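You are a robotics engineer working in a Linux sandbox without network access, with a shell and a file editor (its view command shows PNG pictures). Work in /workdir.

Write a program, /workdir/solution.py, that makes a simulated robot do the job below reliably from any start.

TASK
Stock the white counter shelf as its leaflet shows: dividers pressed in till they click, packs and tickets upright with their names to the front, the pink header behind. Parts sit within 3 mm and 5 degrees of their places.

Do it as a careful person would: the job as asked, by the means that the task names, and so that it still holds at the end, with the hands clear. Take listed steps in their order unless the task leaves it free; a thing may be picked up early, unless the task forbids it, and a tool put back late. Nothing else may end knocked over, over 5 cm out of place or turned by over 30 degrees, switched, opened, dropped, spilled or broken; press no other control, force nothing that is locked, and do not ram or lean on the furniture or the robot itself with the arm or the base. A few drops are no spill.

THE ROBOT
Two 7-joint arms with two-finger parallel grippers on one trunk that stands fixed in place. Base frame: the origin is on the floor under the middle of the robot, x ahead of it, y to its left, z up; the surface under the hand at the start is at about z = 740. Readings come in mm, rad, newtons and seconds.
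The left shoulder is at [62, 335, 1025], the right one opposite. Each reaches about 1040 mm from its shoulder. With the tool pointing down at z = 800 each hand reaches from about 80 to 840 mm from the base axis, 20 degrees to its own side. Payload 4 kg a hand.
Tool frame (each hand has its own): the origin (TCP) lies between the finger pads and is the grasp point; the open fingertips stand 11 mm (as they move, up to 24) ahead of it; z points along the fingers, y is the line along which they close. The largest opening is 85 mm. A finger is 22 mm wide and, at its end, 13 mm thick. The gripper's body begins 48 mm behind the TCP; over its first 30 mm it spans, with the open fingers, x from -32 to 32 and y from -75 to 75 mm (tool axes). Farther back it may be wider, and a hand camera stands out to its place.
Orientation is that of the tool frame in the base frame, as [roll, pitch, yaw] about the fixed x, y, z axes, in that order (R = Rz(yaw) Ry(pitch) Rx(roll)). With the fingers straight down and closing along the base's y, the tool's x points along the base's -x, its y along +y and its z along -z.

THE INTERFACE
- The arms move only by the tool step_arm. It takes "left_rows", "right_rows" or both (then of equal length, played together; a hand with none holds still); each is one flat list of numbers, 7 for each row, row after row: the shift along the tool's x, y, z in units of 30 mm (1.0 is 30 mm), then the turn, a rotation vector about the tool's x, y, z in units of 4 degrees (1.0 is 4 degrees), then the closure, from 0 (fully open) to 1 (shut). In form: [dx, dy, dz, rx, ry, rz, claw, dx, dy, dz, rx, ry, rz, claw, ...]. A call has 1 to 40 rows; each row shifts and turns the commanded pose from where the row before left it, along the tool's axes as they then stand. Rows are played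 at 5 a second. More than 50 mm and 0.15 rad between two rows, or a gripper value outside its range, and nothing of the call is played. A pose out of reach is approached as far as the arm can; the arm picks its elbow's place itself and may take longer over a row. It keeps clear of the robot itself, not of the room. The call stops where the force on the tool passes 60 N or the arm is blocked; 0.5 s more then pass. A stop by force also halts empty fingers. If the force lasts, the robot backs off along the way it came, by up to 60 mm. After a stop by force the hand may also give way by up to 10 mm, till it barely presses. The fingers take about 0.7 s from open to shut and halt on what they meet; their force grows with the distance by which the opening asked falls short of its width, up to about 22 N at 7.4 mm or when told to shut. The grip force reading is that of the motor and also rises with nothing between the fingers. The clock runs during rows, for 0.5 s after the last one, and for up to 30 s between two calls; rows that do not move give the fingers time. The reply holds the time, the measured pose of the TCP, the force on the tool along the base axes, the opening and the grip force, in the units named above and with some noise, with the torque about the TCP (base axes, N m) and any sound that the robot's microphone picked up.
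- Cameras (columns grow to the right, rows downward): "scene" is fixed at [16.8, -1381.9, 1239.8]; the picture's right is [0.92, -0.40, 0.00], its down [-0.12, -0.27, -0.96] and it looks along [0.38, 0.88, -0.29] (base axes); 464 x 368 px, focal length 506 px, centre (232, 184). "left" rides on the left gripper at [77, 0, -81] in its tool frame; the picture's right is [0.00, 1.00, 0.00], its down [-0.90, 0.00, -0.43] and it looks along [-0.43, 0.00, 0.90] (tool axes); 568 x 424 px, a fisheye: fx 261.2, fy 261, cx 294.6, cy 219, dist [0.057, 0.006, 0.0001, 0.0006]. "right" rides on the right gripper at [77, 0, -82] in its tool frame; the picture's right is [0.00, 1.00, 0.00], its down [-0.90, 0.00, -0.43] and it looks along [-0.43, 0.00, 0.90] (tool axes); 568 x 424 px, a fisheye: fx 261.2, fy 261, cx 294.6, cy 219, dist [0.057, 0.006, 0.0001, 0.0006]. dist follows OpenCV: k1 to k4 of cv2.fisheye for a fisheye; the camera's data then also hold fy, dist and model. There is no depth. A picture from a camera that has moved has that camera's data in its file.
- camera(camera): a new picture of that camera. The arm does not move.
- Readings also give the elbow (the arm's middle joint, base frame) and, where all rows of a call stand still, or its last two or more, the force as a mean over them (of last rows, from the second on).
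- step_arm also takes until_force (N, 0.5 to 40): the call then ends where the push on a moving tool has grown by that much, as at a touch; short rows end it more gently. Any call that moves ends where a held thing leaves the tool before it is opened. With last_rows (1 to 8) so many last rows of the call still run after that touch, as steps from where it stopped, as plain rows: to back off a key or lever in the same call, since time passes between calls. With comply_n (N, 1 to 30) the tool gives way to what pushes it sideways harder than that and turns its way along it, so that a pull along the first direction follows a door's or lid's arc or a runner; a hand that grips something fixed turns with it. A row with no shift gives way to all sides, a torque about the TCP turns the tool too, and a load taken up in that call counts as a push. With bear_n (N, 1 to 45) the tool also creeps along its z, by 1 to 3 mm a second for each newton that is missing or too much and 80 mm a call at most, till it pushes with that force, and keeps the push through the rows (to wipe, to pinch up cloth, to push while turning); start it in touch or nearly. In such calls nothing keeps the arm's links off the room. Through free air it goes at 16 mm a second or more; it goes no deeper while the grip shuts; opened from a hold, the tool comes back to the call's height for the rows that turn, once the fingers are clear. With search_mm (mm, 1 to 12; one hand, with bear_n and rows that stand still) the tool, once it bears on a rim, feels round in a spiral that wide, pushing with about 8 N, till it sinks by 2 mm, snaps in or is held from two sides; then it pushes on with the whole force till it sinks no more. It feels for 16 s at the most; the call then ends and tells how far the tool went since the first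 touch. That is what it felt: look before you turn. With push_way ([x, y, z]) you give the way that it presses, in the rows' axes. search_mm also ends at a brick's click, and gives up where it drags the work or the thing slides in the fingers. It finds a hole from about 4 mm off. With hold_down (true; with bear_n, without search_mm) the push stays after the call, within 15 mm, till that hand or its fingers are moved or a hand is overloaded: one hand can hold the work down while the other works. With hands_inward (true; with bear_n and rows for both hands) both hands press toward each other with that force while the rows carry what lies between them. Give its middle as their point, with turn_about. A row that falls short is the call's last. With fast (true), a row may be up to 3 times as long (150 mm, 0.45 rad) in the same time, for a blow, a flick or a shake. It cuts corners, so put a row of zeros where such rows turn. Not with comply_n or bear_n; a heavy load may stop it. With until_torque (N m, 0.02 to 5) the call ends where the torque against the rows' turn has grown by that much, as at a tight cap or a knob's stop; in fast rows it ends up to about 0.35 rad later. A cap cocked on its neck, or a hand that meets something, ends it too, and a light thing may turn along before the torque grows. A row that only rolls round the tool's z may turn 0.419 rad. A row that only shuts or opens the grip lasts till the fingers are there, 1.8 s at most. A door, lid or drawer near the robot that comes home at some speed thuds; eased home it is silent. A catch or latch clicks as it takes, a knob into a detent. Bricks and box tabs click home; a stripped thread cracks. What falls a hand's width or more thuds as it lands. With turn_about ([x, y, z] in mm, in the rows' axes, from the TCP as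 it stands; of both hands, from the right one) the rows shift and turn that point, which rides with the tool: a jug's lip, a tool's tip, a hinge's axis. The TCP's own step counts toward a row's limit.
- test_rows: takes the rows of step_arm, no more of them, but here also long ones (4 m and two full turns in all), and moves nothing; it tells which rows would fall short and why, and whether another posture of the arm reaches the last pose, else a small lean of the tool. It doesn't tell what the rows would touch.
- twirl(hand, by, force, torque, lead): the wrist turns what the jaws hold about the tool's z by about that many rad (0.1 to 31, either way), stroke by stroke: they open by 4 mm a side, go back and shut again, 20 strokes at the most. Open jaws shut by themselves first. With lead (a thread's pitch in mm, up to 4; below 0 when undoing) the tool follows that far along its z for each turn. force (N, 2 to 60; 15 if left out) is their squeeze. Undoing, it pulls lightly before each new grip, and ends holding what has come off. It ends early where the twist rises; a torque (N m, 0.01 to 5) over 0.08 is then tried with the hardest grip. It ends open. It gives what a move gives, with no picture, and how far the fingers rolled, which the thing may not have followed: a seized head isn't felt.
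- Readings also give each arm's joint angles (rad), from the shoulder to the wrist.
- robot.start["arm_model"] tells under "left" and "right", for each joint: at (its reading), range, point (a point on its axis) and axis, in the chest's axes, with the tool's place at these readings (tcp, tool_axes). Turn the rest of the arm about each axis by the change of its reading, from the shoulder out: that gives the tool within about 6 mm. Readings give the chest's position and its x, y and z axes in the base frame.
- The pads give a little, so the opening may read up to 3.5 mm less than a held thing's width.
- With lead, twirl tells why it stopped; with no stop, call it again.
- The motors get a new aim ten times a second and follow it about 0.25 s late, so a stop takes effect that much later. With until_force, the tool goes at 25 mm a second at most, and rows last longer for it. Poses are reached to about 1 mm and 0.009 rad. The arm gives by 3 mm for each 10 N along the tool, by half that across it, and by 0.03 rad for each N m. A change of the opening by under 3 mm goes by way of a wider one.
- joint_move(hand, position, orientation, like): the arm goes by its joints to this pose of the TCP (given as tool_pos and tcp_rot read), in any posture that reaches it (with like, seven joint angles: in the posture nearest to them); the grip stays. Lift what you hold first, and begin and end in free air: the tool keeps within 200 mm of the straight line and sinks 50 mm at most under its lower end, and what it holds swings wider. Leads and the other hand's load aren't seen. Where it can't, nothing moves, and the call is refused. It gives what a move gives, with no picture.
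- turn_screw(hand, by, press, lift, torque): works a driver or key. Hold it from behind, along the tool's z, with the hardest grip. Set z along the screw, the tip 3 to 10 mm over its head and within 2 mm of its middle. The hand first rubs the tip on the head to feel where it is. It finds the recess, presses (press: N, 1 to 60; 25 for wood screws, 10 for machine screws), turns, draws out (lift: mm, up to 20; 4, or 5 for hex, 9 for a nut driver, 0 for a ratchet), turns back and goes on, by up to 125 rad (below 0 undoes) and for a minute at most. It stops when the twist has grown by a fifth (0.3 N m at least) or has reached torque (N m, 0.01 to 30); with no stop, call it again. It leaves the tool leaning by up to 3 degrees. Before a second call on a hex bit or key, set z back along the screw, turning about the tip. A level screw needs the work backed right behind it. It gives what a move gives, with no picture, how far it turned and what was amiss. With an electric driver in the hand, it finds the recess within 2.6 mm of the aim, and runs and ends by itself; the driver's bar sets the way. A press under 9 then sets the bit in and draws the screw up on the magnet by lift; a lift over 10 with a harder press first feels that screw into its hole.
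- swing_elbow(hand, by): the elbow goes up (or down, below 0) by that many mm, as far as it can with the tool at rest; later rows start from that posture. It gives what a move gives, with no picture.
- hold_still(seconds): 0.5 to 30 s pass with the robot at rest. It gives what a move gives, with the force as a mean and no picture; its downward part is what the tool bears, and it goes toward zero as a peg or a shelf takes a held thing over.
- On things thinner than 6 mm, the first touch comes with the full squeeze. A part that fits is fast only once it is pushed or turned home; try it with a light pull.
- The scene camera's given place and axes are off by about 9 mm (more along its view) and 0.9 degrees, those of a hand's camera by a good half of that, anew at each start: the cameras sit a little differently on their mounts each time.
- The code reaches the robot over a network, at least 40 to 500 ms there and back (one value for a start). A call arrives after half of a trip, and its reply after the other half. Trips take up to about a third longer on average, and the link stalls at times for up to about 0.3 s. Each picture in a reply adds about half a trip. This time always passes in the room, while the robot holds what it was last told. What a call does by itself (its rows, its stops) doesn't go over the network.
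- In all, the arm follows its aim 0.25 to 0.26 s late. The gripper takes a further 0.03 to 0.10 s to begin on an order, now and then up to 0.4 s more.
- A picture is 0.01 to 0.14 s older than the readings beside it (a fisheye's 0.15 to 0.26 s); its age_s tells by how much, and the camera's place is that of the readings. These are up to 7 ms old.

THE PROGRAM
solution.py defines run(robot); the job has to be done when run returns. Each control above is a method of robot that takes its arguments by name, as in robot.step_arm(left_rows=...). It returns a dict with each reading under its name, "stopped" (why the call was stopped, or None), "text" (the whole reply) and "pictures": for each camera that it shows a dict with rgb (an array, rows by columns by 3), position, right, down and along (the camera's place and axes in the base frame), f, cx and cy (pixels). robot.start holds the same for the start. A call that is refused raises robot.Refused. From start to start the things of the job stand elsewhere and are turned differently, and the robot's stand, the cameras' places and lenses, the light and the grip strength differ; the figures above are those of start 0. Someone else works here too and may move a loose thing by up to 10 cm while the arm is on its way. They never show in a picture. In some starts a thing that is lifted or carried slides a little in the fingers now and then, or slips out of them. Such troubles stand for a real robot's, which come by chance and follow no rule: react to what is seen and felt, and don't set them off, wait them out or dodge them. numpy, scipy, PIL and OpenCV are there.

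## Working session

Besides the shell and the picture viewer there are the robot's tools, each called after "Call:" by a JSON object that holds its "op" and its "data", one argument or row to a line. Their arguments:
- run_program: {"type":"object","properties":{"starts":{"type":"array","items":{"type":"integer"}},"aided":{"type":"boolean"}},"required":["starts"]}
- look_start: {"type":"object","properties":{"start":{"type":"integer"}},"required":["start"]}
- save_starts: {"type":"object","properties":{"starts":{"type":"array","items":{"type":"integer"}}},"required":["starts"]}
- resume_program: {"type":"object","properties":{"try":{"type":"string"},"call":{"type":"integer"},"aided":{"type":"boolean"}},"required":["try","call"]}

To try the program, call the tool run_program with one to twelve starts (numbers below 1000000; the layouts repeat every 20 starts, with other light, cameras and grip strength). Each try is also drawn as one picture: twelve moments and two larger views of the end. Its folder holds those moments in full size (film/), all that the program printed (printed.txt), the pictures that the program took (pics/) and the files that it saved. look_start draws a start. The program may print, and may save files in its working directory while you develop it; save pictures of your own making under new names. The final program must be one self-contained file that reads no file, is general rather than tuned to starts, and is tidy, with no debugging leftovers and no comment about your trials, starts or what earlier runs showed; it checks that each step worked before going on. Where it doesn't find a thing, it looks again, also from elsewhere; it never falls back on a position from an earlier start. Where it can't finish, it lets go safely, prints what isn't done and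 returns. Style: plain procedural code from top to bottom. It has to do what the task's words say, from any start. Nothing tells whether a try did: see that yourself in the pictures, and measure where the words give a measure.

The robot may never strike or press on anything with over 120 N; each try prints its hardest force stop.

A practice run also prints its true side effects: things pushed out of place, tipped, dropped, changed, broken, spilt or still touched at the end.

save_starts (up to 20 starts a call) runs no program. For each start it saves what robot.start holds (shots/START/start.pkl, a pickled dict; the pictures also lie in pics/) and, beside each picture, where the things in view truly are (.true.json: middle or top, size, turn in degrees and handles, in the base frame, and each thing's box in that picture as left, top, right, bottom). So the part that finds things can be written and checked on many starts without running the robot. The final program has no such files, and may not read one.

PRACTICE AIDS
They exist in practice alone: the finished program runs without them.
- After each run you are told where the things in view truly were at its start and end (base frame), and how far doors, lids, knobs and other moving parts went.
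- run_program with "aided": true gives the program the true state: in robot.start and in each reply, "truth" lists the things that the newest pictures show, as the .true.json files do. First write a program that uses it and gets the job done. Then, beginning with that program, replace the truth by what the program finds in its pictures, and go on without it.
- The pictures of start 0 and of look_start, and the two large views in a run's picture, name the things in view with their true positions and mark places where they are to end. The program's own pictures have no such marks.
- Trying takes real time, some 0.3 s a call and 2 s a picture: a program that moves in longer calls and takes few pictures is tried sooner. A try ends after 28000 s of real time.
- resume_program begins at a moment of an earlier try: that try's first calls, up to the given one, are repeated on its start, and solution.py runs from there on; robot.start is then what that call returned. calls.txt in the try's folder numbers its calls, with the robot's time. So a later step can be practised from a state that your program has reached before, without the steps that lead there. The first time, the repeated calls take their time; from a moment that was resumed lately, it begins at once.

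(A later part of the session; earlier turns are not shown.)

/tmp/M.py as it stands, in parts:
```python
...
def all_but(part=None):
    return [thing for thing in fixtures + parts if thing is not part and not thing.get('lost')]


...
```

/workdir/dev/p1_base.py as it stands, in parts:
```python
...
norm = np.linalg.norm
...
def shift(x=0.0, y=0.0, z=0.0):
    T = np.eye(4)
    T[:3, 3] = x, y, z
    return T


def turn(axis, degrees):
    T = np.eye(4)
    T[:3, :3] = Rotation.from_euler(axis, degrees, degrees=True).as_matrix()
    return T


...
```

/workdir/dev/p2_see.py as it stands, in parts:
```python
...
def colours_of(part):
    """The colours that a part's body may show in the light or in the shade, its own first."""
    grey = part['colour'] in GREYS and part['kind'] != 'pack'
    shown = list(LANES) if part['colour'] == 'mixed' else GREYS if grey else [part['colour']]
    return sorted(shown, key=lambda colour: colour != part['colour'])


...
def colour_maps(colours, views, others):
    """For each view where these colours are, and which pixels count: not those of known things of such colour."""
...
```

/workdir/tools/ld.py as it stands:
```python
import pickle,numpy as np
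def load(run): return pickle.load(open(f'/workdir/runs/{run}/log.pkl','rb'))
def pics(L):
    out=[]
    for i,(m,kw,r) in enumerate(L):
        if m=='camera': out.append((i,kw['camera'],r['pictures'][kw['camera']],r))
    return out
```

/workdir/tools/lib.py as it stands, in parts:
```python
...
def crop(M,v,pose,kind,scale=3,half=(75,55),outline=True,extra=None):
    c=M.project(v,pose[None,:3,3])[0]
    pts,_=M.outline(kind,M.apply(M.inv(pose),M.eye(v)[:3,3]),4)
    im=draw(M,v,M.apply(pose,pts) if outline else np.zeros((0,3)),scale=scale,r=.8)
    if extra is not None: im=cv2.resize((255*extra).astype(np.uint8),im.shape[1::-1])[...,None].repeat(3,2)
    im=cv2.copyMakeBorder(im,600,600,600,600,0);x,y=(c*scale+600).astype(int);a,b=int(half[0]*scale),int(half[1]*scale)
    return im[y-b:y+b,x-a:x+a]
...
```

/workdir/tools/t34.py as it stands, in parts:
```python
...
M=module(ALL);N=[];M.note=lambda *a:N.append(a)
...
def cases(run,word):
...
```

```bash
cd /workdir; sed -n 330,640p dev/p5_job.py; cat dev/x12.py; cat dev/rec.py
```

```text
    T = tool('right')
    move('right', pointing_down(*T[:3, 3], heading(T)), speed=25)
    check_held(part)
    if part['kind'] == 'pack':
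        choose_free_goal(part)
    else:
        part['goal'] = min(seats(part), key=lambda seat: abs(wrist_turn('right', seat @ inv(held))))


# Stocking the shelf.

# How far above its seat a part may come to rest on a rim, and where round the seat the mouth is felt for.
RIM = {'divider': 17.0, 'ticket': 11.0, 'header': 16.0}
FEELING = [(0, 0), (0, -1), (0, 1), (1.2, 0), (-1.2, 0), (0, 0), (0, 2), (0, -2), (2.4, 0), (-2.4, 0), (0, 3.2), (0, -3.2)]
PACK_SHORT = 6.0
# The tool's pose in a pack's frame when both fingertips push on its front.
PUSHING = shift(0, -22, -18) @ turn('x', 18) @ turn('z', -90) @ DOWN @ shift(-11, 0, -fingertip(26))
ATTEMPTS, ROUNDS = 4, 3


def seats(part):
    """The poses in which a part is where it belongs."""
    seat = shelf['pose'] @ shift(*part['place'])
    return [seat, seat @ HALF_TURN] if part['kind'] in ('divider', 'header') else [seat]


def nearest_seat(part, pose=None):
    return min(seats(part), key=lambda seat: apart(seat, part['pose'] if pose is None else pose)[1])


def is_in_shelf(part):
    return bool(part['place']) and apart(part['pose'], nearest_seat(part))[0] < 15


def in_place(part):
    """Whether the part is at its seat; each time that it has been set right, it is given more of the tolerance."""
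    distance, angle = apart(part['pose'], nearest_seat(part))
    limit = np.clip(1.4 + 0.4 * part['looks'], 1.8, 2.8)
    return not part['hand'] and distance < limit and angle < limit + 1.7 and (part['kind'] != 'divider' or has_clicked())


def has_clicked():
    """A divider snaps into its groove, and pops when it comes loose again."""
    sounds = ' '.join(heard)
    return sounds.rfind('snap') > sounds.rfind('pop')


def give_way(hand):
    """The shift that takes the tool off what it rubs against at its side."""
    force = np.multiply(reading[hand + '_ft_force'], [1, 1, 0])
    return shift(*unit(force) * min(0.45 * norm(force), 2) * (norm(force) > 2.3))


def put_in_slot(part):
    """Lowers a divider, ticket or header into its groove or slot, feeling for the mouth."""
    kind, hand, seat = part['kind'], part['hand'], nearest_seat(part, part['goal'])
    back, right = shelf['pose'][:3, 1], shelf['pose'][:3, 0]
    middle, rim = shift(*0.5 * back * (kind == 'ticket')) @ seat @ inv(part['held']), RIM[kind]
    carry(part, shift(z=rim + 19) @ shift(*-8 * back * (kind == 'divider')) @ seat)
    settle(hand, shift(z=rim + 19) @ middle)
    middle = give_way(hand) @ middle
    settle(hand, shift(z=rim + 19) @ middle)
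    if feel(hand, shift(z=rim + 3) @ middle, 4, 1.5) and not has_clicked():
        rim = max(rim, (tool(hand) - middle)[2, 3])
        move(hand, shift(z=4) @ tool(hand), speed=6)
    for du, dv in FEELING[:None if kind == 'header' else 6]:
        middle = give_way(hand) @ middle
        if not has_clicked():
            aim = shift(*du * right + dv * back) @ middle
            settle(hand, shift(z=rim + 3) @ aim, 0.6)
            feel(hand, shift(z=-5) @ aim, 3.5, 0.8)
        gap = touched = (tool(hand) - middle)[2, 3]
        note('mouth', name(part), du, dv, gap, (inv(shelf['pose']) @ tool(hand) @ part['held'])[:3, 3] - part['place'], reading[hand + '_ft_force'], truth_error(part, seat))
        if kind == 'divider' and 2 < gap < 15 and not has_clicked():
            feel(hand, shift(z=-gap - 5) @ tool(hand), 8, 0.8)
        elif kind == 'ticket' and gap > 4:
            take(robot.step_arm(**{hand + '_rows': rows_through(hand, [tool(hand)] * 3)}, bear_n=4, search_mm=3))
        gap = (tool(hand) - middle)[2, 3]
        note('  then', gap, (inv(shelf['pose']) @ tool(hand) @ part['held'])[:3, 3] - part['place'], truth_error(part, seat))
        lowest, highest = -2.8 - 3 * (touched > 4), max(RIM[kind] - 2.5, rim - RIM[kind] + 3, touched - 7)
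        if (gap < 7.5 or has_clicked()) if kind == 'divider' else lowest < gap < highest:
            let_go(part)
            return part.update(pose=seat)
        if gap < 0:
            middle = shift(*2.5 * back * (1 if kind == 'ticket' else -1)) @ middle
        rim = np.clip(touched, rim, RIM[kind] + 19)
        move(hand, shift(z=rim + 4 - gap) @ tool(hand), speed=6)
        check_held(part)
    raise Mishap(f'the {name(part)} did not go in')


def awaits_press(part):
    distance, angle = apart(part['pose'], nearest_seat(part))
    return part['kind'] == 'divider' and not part['pressed'] and distance < 8 and angle < 5


def press_home(part):
    """Presses a divider down with the shut fingertips, a little harder each time, till it has clicked."""
    hand, seat, part['pressed'] = 'right', nearest_seat(part), True
    tops = [each @ shift(z=SIZE['divider'][2] / 2 + fingertip(0)) @ DOWN for each in seats(part)]
    top = min(tops, key=lambda T: abs(wrist_turn(hand, T)))
    make_way_for(hand)
    set_opening(hand, 0)
    travel(hand, shift(z=12) @ top)
    for force in (4, 7, 10, 14):
        if not has_clicked():
            play(hand, way_through(hand, [shift(z=-12) @ top], 0.8), until_force=force)
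            note('pressed', force, (tool(hand) - top)[2, 3], has_clicked(), truth_error(part, seat))
            move(hand, shift(z=12) @ top, speed=6)
    if not has_clicked():
        raise Mishap('the divider has not clicked')
    part['pose'] = seat


def put_in_lane(part):
    """Brings a pack in over the lane's front and stands it short of its seat, to leave room for the rear finger."""
    hand, seat, lift = part['hand'], seats(part)[0], shift(z=31)
    before, short = seat @ shift(y=-108 - part['place'][1]), seat @ shift(y=-PACK_SHORT)
    carry(part, lift @ before)
    settle(hand, lift @ before @ inv(part['held']), 1.2)
    if feel(hand, lift @ short @ inv(part['held']), 7, 5):
        move(hand, lift @ before @ inv(part['held']), speed=15)
        raise Mishap(f'the {name(part)} met something')
    set_down(part, short)


def stands_near(part):
    off = inv(nearest_seat(part)) @ part['pose']
    return part['kind'] == 'pack' and (abs(off[:3, 3]) < [8, 13, 2]).all() and tilt(off) < 5 and abs(heading(off)) < 4


def set_right(part):
    """A pack that stands short of its seat is pushed, low on its front; any other near it is drawn there by its top."""
    seat = seats(part)[0]
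    du, dv = (inv(seat) @ part['pose'])[:2, 3]
    before = seat @ shift(y=dv - 7) @ PUSHING
    if abs(du) < 1.3 + abs(dv) / 6 and dv < 1 and room_for(26, [before], all_but(part)) > -1:
        push_home(part, before)
    else:
        way = seat[:3, :2] @ [-du, -1.2 * dv]
        drag(part, way + 0.6 * unit(way))
    part['pose'] = seat


def push_home(part, before):
    hand, seat = 'right', seats(part)[0]
    make_way_for(hand)
    set_opening(hand, 26)
    travel(hand, shift(z=25) @ before)
    stuck = feel(hand, before, 5, 5)
    for short in (1.2, 0.3):
        if not stuck and (inv(seat) @ tool(hand) @ inv(PUSHING))[1, 3] < -0.9:
            stuck = feel(hand, seat @ shift(y=-short) @ PUSHING, 6, 1.5)
    note('pushed', name(part), stuck, (inv(seat) @ tool(hand) @ inv(PUSHING))[:3, 3], truth_error(part, seat))
    move(hand, shift(z=max(0, (tool(hand) - before)[2, 3])) @ before, shift(z=70) @ before, speed=15)
    if stuck:
        raise Mishap(f'the fingers met something at the {name(part)}')


def follow_shelf(views):
    """The shelf stands loose; if it has been nudged, what is in it has gone along."""
    pose, quality = fit_shelf(views, shelf['pose'], parts)
    note('shelf check', (inv(shelf['pose']) @ pose)[:2, 3], heading(inv(shelf['pose']) @ pose), quality)
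    if quality > 0.6:
        for part in parts:
            if is_in_shelf(part):
                part['pose'] = pose @ inv(shelf['pose']) @ part['pose']
        shelf['pose'] = pose


def measure_at_seat(part, views):
    """A pack may be shifted on its lane's floor, a card may lean in its slot. Gives the pose and how sure it is."""
    seat = nearest_seat(part)
    foot = seat @ shift(z=-SIZE[part['kind']][2] / 2)
    if part['kind'] == 'pack':
        pose, quality = best_fit(part, views, [seat @ shift(y=dv) for dv in (0, -4, 4, -8)], [3, 3, 0, 0, 0, 0.05], about=foot)
    else:
        guesses = [foot @ turn('x', lean) @ inv(foot) @ seat for lean in (0, -2, 2, -4, 4, -6, 6)]
        pose, quality = best_fit(part, views, guesses, [1, 0.7, 0, 0.05, 0, 0.01], within=2, about=foot)
        quality = print_match(part, pose, views, unseen=quality * (part['kind'] == 'header'))
    note('measure', name(part), (inv(seat) @ pose)[:3, 3], np.degrees(rotvec(inv(seat) @ pose)), quality, 'TRUE', truth_error(part, seat))
    return pose, quality


def inspect(part):
    """Measures how the shelf stands and how the part sits in it; for a divider its click tells more."""
    x, y, z = nearest_seat(part)[:3, 3]
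    make_way_for('right')
    views = [view_from('right', x - 35, y + dy, z - TABLE + 85, -25) for dy in (-75, 45)]
    follow_shelf(views)
    part['looks'] += 1
    if part['kind'] != 'divider':
        part['pose'], quality = measure_at_seat(part, views)
        if quality < 0.4:
            raise Mishap(f'the {name(part)} is not seen in its place')
    part['done'] = in_place(part)


def advance(part):
    """Takes the next step that brings the part toward its seat."""
    if not part['hand']:
        step = inspect if in_place(part) else set_right if stands_near(part) else press_home if awaits_press(part) else take_hold
    elif part['goal'] is None:
        step = hand_over
    elif apart(part['goal'], seats(part)[0])[0] > 20:
        step = put_aside
    else:
        step = put_in_lane if part['kind'] == 'pack' else put_in_slot
    step(part)


def raise_hands():
    for hand in HANDS:
        if tool(hand)[2, 3] < TABLE + 140:
            play(hand, way_through(hand, [shift(z=TABLE + 140 - tool(hand)[2, 3]) @ tool(hand)], 15))


def recover(part):
    """After a mishap: a part that is still held is set down to be taken anew, any other is looked for."""
    hand = part['hand']
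    if hand:
        set_opening(hand, 0)
        part['pose'] = tool(hand) @ part['held']
        if not holds(hand, part['width']):
            note('DROPPED', name(part), part['pose'][:3, 3], opening(hand), truth_now(part))
            part['hand'] = None
    for each in HANDS:
        if each != part['hand'] and not asked_opening[each]:
            set_opening(each, opening(each) + 8)
    raise_hands()
    if not part['hand']:
        find_again(part)
    elif part['kind'] not in IN_RACKS or part['goal'] is None:
        check_held(part)
        choose_free_goal(part)


def release(part):
    """Lowers a part that cannot be put in onto whatever is below it, and lets go."""
    hand, part['hand'] = part['hand'], None
    with suppress(Mishap, robot.Refused):
        feel(hand, shift(z=TABLE - tool(hand)[2, 3]) @ tool(hand), 4, 4)
    with suppress(Mishap, robot.Refused):
        set_opening(hand, opening(hand) + 9)
        raise_hands()


def put_in(part):
    """Tries to bring one part to its seat, whatever happens on the way."""
    heard.clear()
    part.update(done=False, looks=0, pressed=False)
    for _ in range(ATTEMPTS):
        try:
            if part['mishaps']:
                recover(part)
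            for _ in range(20):
                advance(part)
                if part['done']:
                    return part.update(mishaps=0)
        except (Mishap, robot.Refused) as mishap:
            print(f'Trying again: {mishap}.')
            note('MISHAP', mishap)
        part['mishaps'] += 1
    if part['hand']:
        release(part)


def stock(kind):
    """Puts in all parts of a kind: the rear places first, and of these the one whose part stands nearest.

    A part that gives trouble waits till the others are out of its way."""
    for _ in range(ROUNDS):
        waiting = [part for part in parts if part['kind'] == kind and not part['done']]
        while waiting:
            taken = [part['place'] for part in parts if is_in_shelf(part)]
            free = [part['place'] if is_in_shelf(part) else next(place for place in places_of(part) if place not in taken)
                    for part in waiting]
            distances = norm(apply(inv(shelf['pose']), [part['pose'][:3, 3] for part in waiting]) - [60, -160, 0], axis=1)
            k = min(range(len(waiting)), key=lambda k: (-free[k][1], distances[k]))
            waiting[k]['place'] = free[k]
            put_in(waiting.pop(k))


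def check_all():
    """Looks over the stocked shelf, and sees to any part that later work has disturbed."""
    views = views_by_shelf('right', [(-60, y, 165, -20) for y in (-150, -50, 50, 150)])
    follow_shelf(views)
    for part in parts:
        if part['done'] and part['kind'] != 'divider':
            pose, quality = measure_at_seat(part, views)
            distance, angle = apart(pose, nearest_seat(part))
            if quality < 0.35 or distance > 2.4 or angle > 4:
                put_in(part)


def run(the_robot):
    global robot
    robot = the_robot
    reading.update(robot.start)
    try:
        survey()
        for kind in ('divider', 'pack', 'ticket', 'header'):
            stock(kind)
        check_all()
        travel('right', PARKED['right'])
    except (Mishap, robot.Refused) as mishap:
        print(f'Stopped: {mishap}.')
    undone = [name(part) for part in parts if not part['done']]
    print('Not done: ' + (', '.join(undone) or 'the whole job') if undone or not parts else 'The shelf is stocked.')


# dev: practise recovery by opening the fingers during some carries, and by misplacing some packs
_P = {'divider': 0.45, 'pack': 0.3, 'ticket': 0.4, 'header': 0.6}
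_RNG = []
ROUNDS, ATTEMPTS = 2, 3
def _rng():
    if not _RNG:
        _RNG.append(np.random.default_rng(int(abs(shelf['pose'][0, 3]) * 1000) + 7))
    return _RNG[0]
_carry = carry
def carry(part, goal):
    if part.get('drops', 0) or _rng().random() > _P[part['kind']]:
        if not part.get('drops'):
            part['drops'] = 0
        return _carry(part, goal)
    part['drops'] = 1
    hand = part['hand']
    poses = way_through(hand, route(part, goal), 30)
    k = int(_rng().integers(3, max(4, len(poses) - 1)))
    if k > 36:
        play(hand, poses[:k - 10]); poses = poses[k - 10:]; k = 10
    poses = (poses + poses[-1:] * 4)[:k + 3]
    rows = np.reshape(rows_through(hand, poses), (-1, 7))
    rows[k - 1:, 6] = max(0, 1 - (part['width'] + 16) / 85)
    note('PRACTICE DROP', name(part), k, (poses[k] @ part['held'])[:3, 3])
    take(robot.step_arm(**{hand + '_rows': rows.ravel().tolist()}))
    raise Mishap('practice drop')
_put_in_lane = put_in_lane
def put_in_lane(part):
    if not part.get('skewed') and _rng().random() < 0.15:
        d = _rng().choice([-3.0, 3.0])
        note('PRACTICE SKEW', name(part), d)
        part['held'] = part['held'] @ shift(x=d)
    part['skewed'] = True
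    _put_in_lane(part)


# ---- development recorder (not part of the final program) ----
import pickle as _pickle, traceback as _tb, builtins as _b
_LOG = []
_TXT = []
def note(*a):
    _TXT.append('[%d] ' % (len(_LOG) - 1) + ' '.join(str(np.round(x, 2).tolist()) if isinstance(x, (np.ndarray, float, np.floating)) else str(x) for x in a))
def truth_error(part, pose):
    """truth minus belief, in the believed frame"""
    for m, kw, r in reversed(_LOG[-3:]):
        c = [t for t in r.get('truth', []) if part['kind'] in t['name'] and (part['kind'] in ('divider', 'header') or part['colour'] in t['name'])]
        if c:
            t = min(c, key=lambda t: norm(np.subtract(t['centre'], pose[:3, 3])))
            d = apply(inv(pose), t['centre'])
            return 'T%s y%.0f t%s' % (np.round(d, 1).tolist(), (t['yaw'] - heading(pose) + 90) % 180 - 90, t['tilt'])
    return 'T?'
def truth_now(part):
    for m, kw, r in reversed(_LOG[-3:]):
        c = [t for t in r.get('truth', []) if part['kind'] in t['name'] and (part['kind'] in ('divider', 'header') or part['colour'] in t['name'])]
        if c:
            t = min(c, key=lambda t: norm(np.subtract(t['centre'], part['pose'][:3, 3])))
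            return 'NOW %s yaw %s tilt %s' % (t['centre'], t['yaw'], t['tilt'])
    return 'NOW ?'
import time as _time
_STATES = []
def _snapshot():
    return dict(parts=[{k: (list(v) if isinstance(v, list) else v) for k, v in p.items()} for p in parts], shelf=shelf.get('pose'),
                fixtures=[dict(f) for f in fixtures[2:]], mount=dict(mount), wood_tone=dict(wood_tone), work_area=work_area.copy(),
                asked_opening=dict(asked_opening), heard=list(heard[-60:]), wound_up=set(globals().get('wound_up', ())))
class _Rec:
    def __init__(self, r):
        self._r = r; self.start = r.start; self.Refused = r.Refused
        _LOG.append(('start', {}, r.start))
    def __getattr__(self, name):
        def f(**kw):
            _STATES.append(_snapshot())
            try:
                out = getattr(self._r, name)(**kw)
            except self._r.Refused as e:
                _LOG.append((name, kw, {'refused': str(e)})); note('REFUSED', name, e); raise
            _LOG.append((name, kw, out))
            extra = [l for l in out['text'].split('\n') if not l.startswith(('t:', 'left', 'right', 'chest', 'taken', 'stops so far', 'stopped in'))]
            if name != 'test_rows' and (extra or out.get('stopped')) and not (not extra and 'changed by as much' in out['stopped']): note('   >>', (out.get('stopped') or '')[:90], [e[:120] for e in extra])
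            return out
        return f
_run = run
def run(robot):
    t0 = _time.time()
    try:
        _run(_Rec(robot))
    except Exception:
        _TXT.append(_tb.format_exc()); print(_tb.format_exc()[-700:])
    finally:
        note('END real', _time.time() - t0, 'cpu', _time.process_time(), 'sim', reading.get('t'))
        _pickle.dump(_LOG, open('log.pkl', 'wb')); _pickle.dump(_STATES, open('states.pkl', 'wb')); open('notes.txt', 'w').write('\n'.join(_TXT) + '\n')
```

```bash
cd /workdir; cat tools/t34.py tools/t35.py tools/lib.py tools/ed.py; cat build.sh
```

```text
"""offline: find_near again for each recorded find_again, with the present code"""
from lib import *
import re,time
M=module(ALL);N=[];M.note=lambda *a:N.append(a)
def prints(run):
    L=at(M,run,62);V=views(M,L,0,63);V=V[10:27];areas=[V[:4],V[4:8],V[8:11],V[11:14],V[14:17]]
    P=[p for p in M.parts if p['kind']=='ticket'];M.parts[:]=[p for p in M.parts if p['kind']!='ticket'];M.fixtures[:]=[f for f in M.fixtures if f['kind']!='ticket rack']
    for k in range(4):
        part={'kind':'ticket','colour':'mixed','place':None,'hand':None,'done':False}
        m,part['pose']=M.find_standing(part,areas,0);M.parts.append(part);M.fixtures.extend(M.rack_for(part,part['pose']))
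    M.read_prints(areas)
    return {p['colour']:p['face'] for p in M.parts if p['kind']=='ticket'},[p.get('face') for p in M.parts if p['kind']=='pack']
def cases(run,word):
    T,Pk=prints(run);print(run,'pack faces',[f is not None for f in Pk])
    for l in open(f'/workdir/runs/{run}/notes.txt'):
        m=re.match(r'\[(\d+)\] again (\w+ ?\w*) \[',l)
        if m and re.search(word,m[2]):
            i=int(m[1]);L=at(M,run,i-1)
            for p,f in zip([p for p in M.parts if p['kind']=='pack'],Pk):
                if f is not None: p['face']=f
            for p in M.parts:
                if p['kind']=='ticket': p['face']=T[p['colour']]
            cams=[j for j in range(i-14,i+1) if L[j][0]=='camera'][-4:]
            V=views(M,L,cams[0],i)
            c=[p for p in M.parts if M.name(p)==m[2].strip() and p['place'] and p.get('mishaps',1)>=0]
            mid=np.mean([v['tool'][:2,3] for v in V],0)
            p=min(c,key=lambda p:np.linalg.norm(p['pose'][:2,3]-mid))
            yield i,l,p,V,L,mid
if __name__=='__main__':
  for run in sys.argv[2:]:
    for i,l,p,V,L,mid in cases(run,sys.argv[1]):
        if ' 0.0 T[' in l: continue
        p['lost']=True;N.clear();t0=time.time()
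        match,pose=M.find_near(p,V,mid,130)
        tr=[t for t in L[i][2].get('truth',[]) + L[i-1][2].get('truth',[]) if p['kind'] in t['name'] and (p['colour'] in t['name'] or p['kind']=='divider')]
        t=min(tr,key=lambda t:np.linalg.norm(t['centre']-pose[:3,3])) if tr else None
        flips=[pose,pose@M.HALF_TURN,pose@M.turn('x',180),pose@M.turn('y',180)]
        pm=[round(float(M.print_match(p,f,V,unseen=-1)),2) for f in flips] if 'face' in p else None
        for a in N:
            if a[0] in ('by print','print hits') and os.environ.get('V'): print('     ',[np.round(x,2).tolist() if not isinstance(x,(str,bool)) else x for x in a])
        print(i,M.name(p),'%.2f'%match,pose[:3,3].round(1),round(float(M.heading(pose))),round(M.tilt(pose)),'x',pose[:3,0].round(1),'| true',t and (t['centre'],t['yaw'],t['tilt']),pm,'%.0fs'%(time.time()-t0),flush=True)
from t34 import *
run,want=sys.argv[1],int(sys.argv[2])
for i,l,p,V,L,mid in cases(run,sys.argv[3]):
    if i!=want: continue
    p['lost']=True;N.clear();match,pose=M.find_near(p,V,mid,130)
    for a in N: print([np.round(x,2).tolist() if not isinstance(x,(str,bool)) else x for x in a])
    t=min([t for t in L[i][2].get('truth',[])+L[i-1][2].get('truth',[]) if p['kind'] in t['name'] and (p['colour'] in t['name'] or p['kind']=='divider')],key=lambda t:np.linalg.norm(t['centre'][:2]-mid))
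    T=M.shift(*t['centre'])@M.turn('z',t['yaw'])
    maps=M.colour_maps(M.colours_of(p),V,M.all_but(p));print('true contrast',M.contrast(maps,p['kind'],T[None]))
    rows=[[crop(M,v,pose,p['kind']) for v in V],[crop(M,v,pose,p['kind'],extra=m[...,0]*.7+.3*m[...,1]) for v,m in maps]]
    cv2.imwrite('/workdir/view/a.png',np.vstack([np.hstack(r) for r in rows]));break
import sys,types,pickle,os
sys.path.insert(0,'/workdir/tools')
from ld import *
from mont import mont
import cv2
def module(parts=('p1_base','p2_see')):
    M=types.ModuleType('M'); src='\n\n'.join(open(f'/workdir/dev/{p}.py').read() for p in parts)
    open('/tmp/M.py','w').write(src); exec(compile(src,'/tmp/M.py','exec'),M.__dict__); M.note=lambda *a:None; M.truth_error=M.truth_now=lambda *a:''; return M
class Fake:
    def __init__(s,r): s.r=r
    def camera(s,camera): return s.r
def views_of(M,L):
    V=[]
    M.wood_tone.clear()
    for h in M.HANDS: M.mount[h]=np.eye(4)
    for i,(m,kw,r) in enumerate(L):
        if 'right_tool_pos' in r: M.reading.clear(); M.reading.update(r)
        if m=='camera' and kw['camera']!='scene':
            M.robot=Fake(r); v=M.look(kw['camera']); v['i']=i; v['truth']=r.get('truth'); V.append(v)
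    return V
def all_truth(L):
    d={}
    for m,kw,r in L:
        for t in r.get('truth',[]): d[(t['name'],tuple(t['centre']))]=t
    return list(d.values())
def draw(M,v,pts,scale=1.5,col=(0,0,255),im=None,r=.9):
    if im is None: im=cv2.resize(v['picture']['rgb'][...,::-1],None,fx=scale,fy=scale,interpolation=cv2.INTER_CUBIC)
    for p in (M.project(v,pts) if pts.shape[1]==3 else pts):
        if abs(p).max()<3000: cv2.circle(im,tuple(np.round(((p+.5)*scale-.5)*16).astype(int).tolist()),int(r*16),col,-1,cv2.LINE_AA,4)
    return im
SURVEY=['008_start%d'%s for s in(14,15,22,33,39,45,48,52)]
np.set_printoptions(suppress=True,linewidth=200,precision=3)
ALL=('p1_base','p2_see','p3_room','p4_find','p5_job')
def tpart(M,t):
    n=t['name'];k=[k for k in('pack','divider','ticket','header') if k in n]
    if not k: return None
    k=k[0];c=n.split()[0] if k!='divider' else 'black'
    z=t['centre'][2]-(.25 if k=='pack' else 0)
    return dict(kind=k,colour=c,pose=M.shift(t['centre'][0],t['centre'][1],z)@M.turn('z',t['yaw']),place=None,hand=None)
def scene(M,run,upto=64):
    """survey views, calibrated; the shelf pose; true parts"""
    L=load(run)
    if run.startswith('008'): upto=len(L)
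    V=views_of(M,L[:upto]); f=f'/workdir/runs/{run}/cal.pkl'
    if not os.path.exists(f):
        t=[t for t in L[0][2]['truth'] if 'shelf' in t['name']][0]
        S=M.shift(*t['centre'][:2],740)@M.turn('z',t['yaw'])@M.shift(y=2)
        for h,n in(('left',3),('right',5)):
            vs=[v for v in V[2:] if v['hand']==h][:n]
            for _ in range(2): S,q=M.fit_shelf(vs,S,calibrate=True)
        pickle.dump((S,dict(M.mount)),open(f,'wb'))
    S,mt=pickle.load(open(f,'rb'));M.mount.update(mt)
    for v in V: v.pop('clear',None)
    P=[p for p in (tpart(M,t) for t in all_truth(L[:upto])) if p]
    return V,S,P
RUNS=SURVEY+['014_start%d'%s for s in(7,6,3,1)]
def state(M,run):
    """views, calibrated mounts from the notes, shelf"""
    import re,ast
    L=load(run);V=views_of(M,L)
    for line in open(f'/workdir/runs/{run}/notes.txt'):
        m=re.match(r'\[\d+\] shelf (left|right) (\[.*?\]) (\S+) (\S+) (\[.*?\]) (\[.*?\])',line)
        if m and float(m[4])>.74:
            T=M.twist(np.r_[ast.literal_eval(m[5]),np.array(ast.literal_eval(m[6]))/1000]);M.mount[m[1]]=T
            S=M.shift(*ast.literal_eval(m[2]),740)@M.turn('z',float(m[3]))
    M.mount['left']=np.eye(4)
    for v in V: v.pop('clear',None)
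    for _ in range(2): M.leftq=M.fit_shelf(V[2:5],S,calibrate=True,doubt=0.5)[1]
    for v in V: v.pop('clear',None)
    M.shelf['pose']=S;M.fixtures[1:]=M.shelf,M.find_leaflet(V[:10])
    return L,V,S
def crop(M,v,pose,kind,scale=3,half=(75,55),outline=True,extra=None):
    c=M.project(v,pose[None,:3,3])[0]
    pts,_=M.outline(kind,M.apply(M.inv(pose),M.eye(v)[:3,3]),4)
    im=draw(M,v,M.apply(pose,pts) if outline else np.zeros((0,3)),scale=scale,r=.8)
    if extra is not None: im=cv2.resize((255*extra).astype(np.uint8),im.shape[1::-1])[...,None].repeat(3,2)
    im=cv2.copyMakeBorder(im,600,600,600,600,0);x,y=(c*scale+600).astype(int);a,b=int(half[0]*scale),int(half[1]*scale)
    return im[y-b:y+b,x-a:x+a]
def world(M,run):
    """the surveyed world of a run, without pictures"""
    f=f'/workdir/runs/{run}/world.pkl'
    if not os.path.exists(f):
        L,V,S=state(M,run);P=pickle.load(open(f'/workdir/runs/{run}/parts.pkl','rb'))
        pickle.dump((S,M.fixtures[2],P,{k:v for k,v in L[59][2].items() if k!='pictures'} | {k:v for k,v in L[58][2].items() if k!='pictures'}),open(f,'wb'))
    S,leaf,P,r=pickle.load(open(f,'rb'))
    M.shelf['pose']=S;M.fixtures[1:]=M.shelf,leaf;M.parts[:]=P;M.reading.update(r)
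    for p in P: p.update(blocked=[],mishaps=0);M.fixtures.extend(M.rack_for(p,p['pose']))
    mm=np.array([t['pose'][:3,3] for t in P+[M.shelf]]);M.work_area[:]=M.box(mm[:,0].min()+20,S[0,3]+70,mm[:,1].min(),mm[:,1].max(),740,740)
    return S,P
_C={}
def at(M,run,i,pictures=True):
    """sets M to the state after call i of a run (as it was just before call i+1); gives the log"""
    if _C.get('run')!=run:
        _C.clear();_C.update(run=run,S=pickle.load(open(f'/workdir/runs/{run}/states.pkl','rb')),L=load(run))
    S,L=_C['S'][min(i,len(_C['S'])-1)],_C['L']
    M.parts[:]=[{k:(list(v) if isinstance(v,list) else v) for k,v in p.items()} for p in S['parts']];M.shelf['pose']=S['shelf'];M.fixtures[1:]=[M.shelf]+[dict(f) for f in S['fixtures']]
    M.mount.update(S['mount']);M.wood_tone.update(S['wood_tone']);M.work_area[:]=S['work_area'];M.asked_opening.update(S['asked_opening']);M.heard[:]=S['heard']
    for m,k,r in L[max(0,i-6):i+1]:
        if 'right_tool_pos' in r: M.reading.update(r)
    return L
def views(M,L,a,b):
    V=[]
    for i in range(max(0,a-4),b+1):
        m,kw,r=L[i]
        if 'right_tool_pos' in r: M.reading.update(r)
        if m=='camera' and i>=a: M.robot=Fake(r);v=M.look(kw['camera']);v['i']=i;v['truth']=r.get('truth');V.append(v)
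    return V
def part_of(M,name,near=None):
    c=[p for p in M.parts if M.name(p)==name]
    return c[0] if near is None else min(c,key=lambda p:np.linalg.norm(p['pose'][:2,3]-near))
def sub(f,a,b,n=1):
    s=open(f).read(); assert s.count(a)>=1,(f,a); assert n==0 or s.count(a)==n,(f,a,s.count(a)); open(f,'w').write(s.replace(a,b))
def between(f,a,b,new):
    """replace from the start of a up to the start of b"""
    s=open(f).read(); i=s.index(a); j=s.index(b,i+1) if b else len(s); open(f,'w').write(s[:i]+new+s[j:])
p1,p2,p3,p4,p5=['/workdir/dev/'+n+'.py' for n in('p1_base','p2_see','p3_room','p4_find','p5_job')]
#!/bin/sh
cd /workdir
cat dev/p1_base.py > solution.py; printf '\n\n' >> solution.py
cat dev/p2_see.py dev/p3_room.py dev/p4_find.py dev/p5_job.py $1 dev/rec.py >> solution.py
python -c "import ast;ast.parse(open('solution.py').read())"
```

```bash
cd /workdir/tools; OMP_NUM_THREADS=1 python t35.py 021_start3 514 ticket
```

```text
021_start3 pack faces [True, False, True, False, True, False, True, False]
['match', 'blue ticket', False, [578.3, -281.84, 778.0], -42.2, 0.0, 0.11, 0.0, [1.05, 1.46, 1.1, 1.39]]
['match', 'blue ticket', True, [544.17, -252.58, 816.15], -36.89, 1.97, 0.17, 0.0, [1.12, 1.49, 1.31, 1.36]]
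['print hits', [0.58, 0.56, 0.56, 0.53, 0.53]]
['by print', [498.26, -150.32, 745.52], -85.34, 69.22, 2, 0.18]
['by print', [507.23, -160.07, 759.37], -134.81, 82.2, 2, 0.2199999988079071]
['by print', [506.33, -185.15, 764.37], -93.39, 41.01, 2, 0.2199999988079071]
['by print', [513.11, -193.35, 762.14], -95.22, 60.62, 2, 0.11]
true contrast [0.]
```

```bash
cd /workdir; grep -n "^\[51[0-9]\]\|^\[52[0-9]\]\|^\[50[0-9]\]\|^\[49[0-9]\]" runs/021_start3/notes.txt | cut -c1-220; cd tools; cat > t36.py <<'E'
from t34 import *
run,want=sys.argv[1],int(sys.argv[2])
for i,l,p,V,L,mid in cases(run,sys.argv[3]):
    if i!=want: continue
    t=min([t for t in L[i][2].get('truth',[])+L[i-1][2].get('truth',[]) if p['kind'] in t['name'] and (p['colour'] in t['name'] or p['kind']=='divider')],key=lambda t:np.linalg.norm(t['centre'][:2]-mid))
    print(t)
    T=M.shift(*t['centre'])@M.turn('z',t['yaw'])
    p['lost']=True
    maps=M.colour_maps(M.colours_of(p),V,M.all_but(p))
    rows=[[crop(M,v,T,p['kind'],outline=False) for v in V],[crop(M,v,T,p['kind'],extra=m[...,0]*.7+.3*m[...,1]) for v,m in maps]]
    cv2.imwrite('/workdir/view/a.png',np.vstack([np.hstack(r) for r in rows]));break
E
OMP_NUM_THREADS=1 python t36.py 021_start3 514 ticket
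```

```text
192:[491] pushed white pack False [-0.32, -0.39, 0.46] T[-1.1, -0.4, 0.2] y-0 t0
193:[496] shelf check [-0.11, 0.41] 0.06 0.81
194:[496] fits [0.74, 0.71, 0.43, 0.43]
195:[496] measure white pack [-1.01, -1.18, 0.0] [0.0, 0.0, -0.64] 0.74 TRUE T[-1.0, -0.7, 0.2] y-0 t0
196:[499] fits [1.0, 0.77, 1.0]
197:[499] hover blue ticket [-0.01, 0.25, 0.0] -0.21 1.0 0.7 T[-1.2, 0.1, 0.0] y-0 t0
198:[501] closed blue ticket right [-0.06, -0.5, 0.5] 55.9 [0.2, 1.0, 2.5]
199:[501] route blue ticket [486.84, -182.16] 40.0 46.0 46.0
200:[501] PRACTICE DROP blue ticket 27 [501.71, -192.28, 804.0]
201:[502] MISHAP practice drop
202:[503] DROPPED blue ticket [501.44, -193.71, 800.28] 0.0 NOW [469.0, -192.0, 741.0] yaw -89.0 tilt 90
203:[514] neighbours []
204:[514] match blue ticket False [478.62, -194.03, 766.0] -8.78 0.0 0.36 0.28 [0.86, 0.92, 0.74, 1.05]
205:[514] match blue ticket True [468.52, -193.09, 740.89] -111.45 86.18 0.9 0.75 [2.3, 3.11, 1.21, 2.81]
206:[514] again blue ticket [468.52, -193.09, 740.89] -111.45 86.18 0.82 T[-1.1, 0.1, -0.5] y22 t90
207:[519] dragged blue ticket [-22.34, 8.78, 0.0] [-0.32, -0.21, -0.41] [-21.6, 9.4, -0.2] [0.3, 0.2, 3.1] NOW [453.0, -185.0, 741.0] yaw -89.0 tilt 90
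208:[529] neighbours []
209:[529] match blue ticket False [451.78, -187.86, 766.0] -71.3 0.0 0.46 0.16 [0.51, 1.1, 0.55, 0.72]
210:[529] match blue ticket True [452.49, -185.59, 741.7] -91.48 84.55 0.96 0.83 [2.61, 3.05, 2.84, 2.53, 2.59, 3.04, 2.82, 2.5]
211:[529] again blue ticket [452.49, -185.59, 741.7] -91.48 84.55 0.89 T[-0.6, -0.7, 0.4] y2 t90
021_start3 pack faces [True, False, True, False, True, False, True, False]
{'name': 'blue lane ticket', 'centre': [469.0, -192.0, 741.0], 'size': [56.0, 3.0, 36.0], 'yaw': -89.0, 'tilt': 90, 'foot_top_z': [740.0, 743.0]}
```

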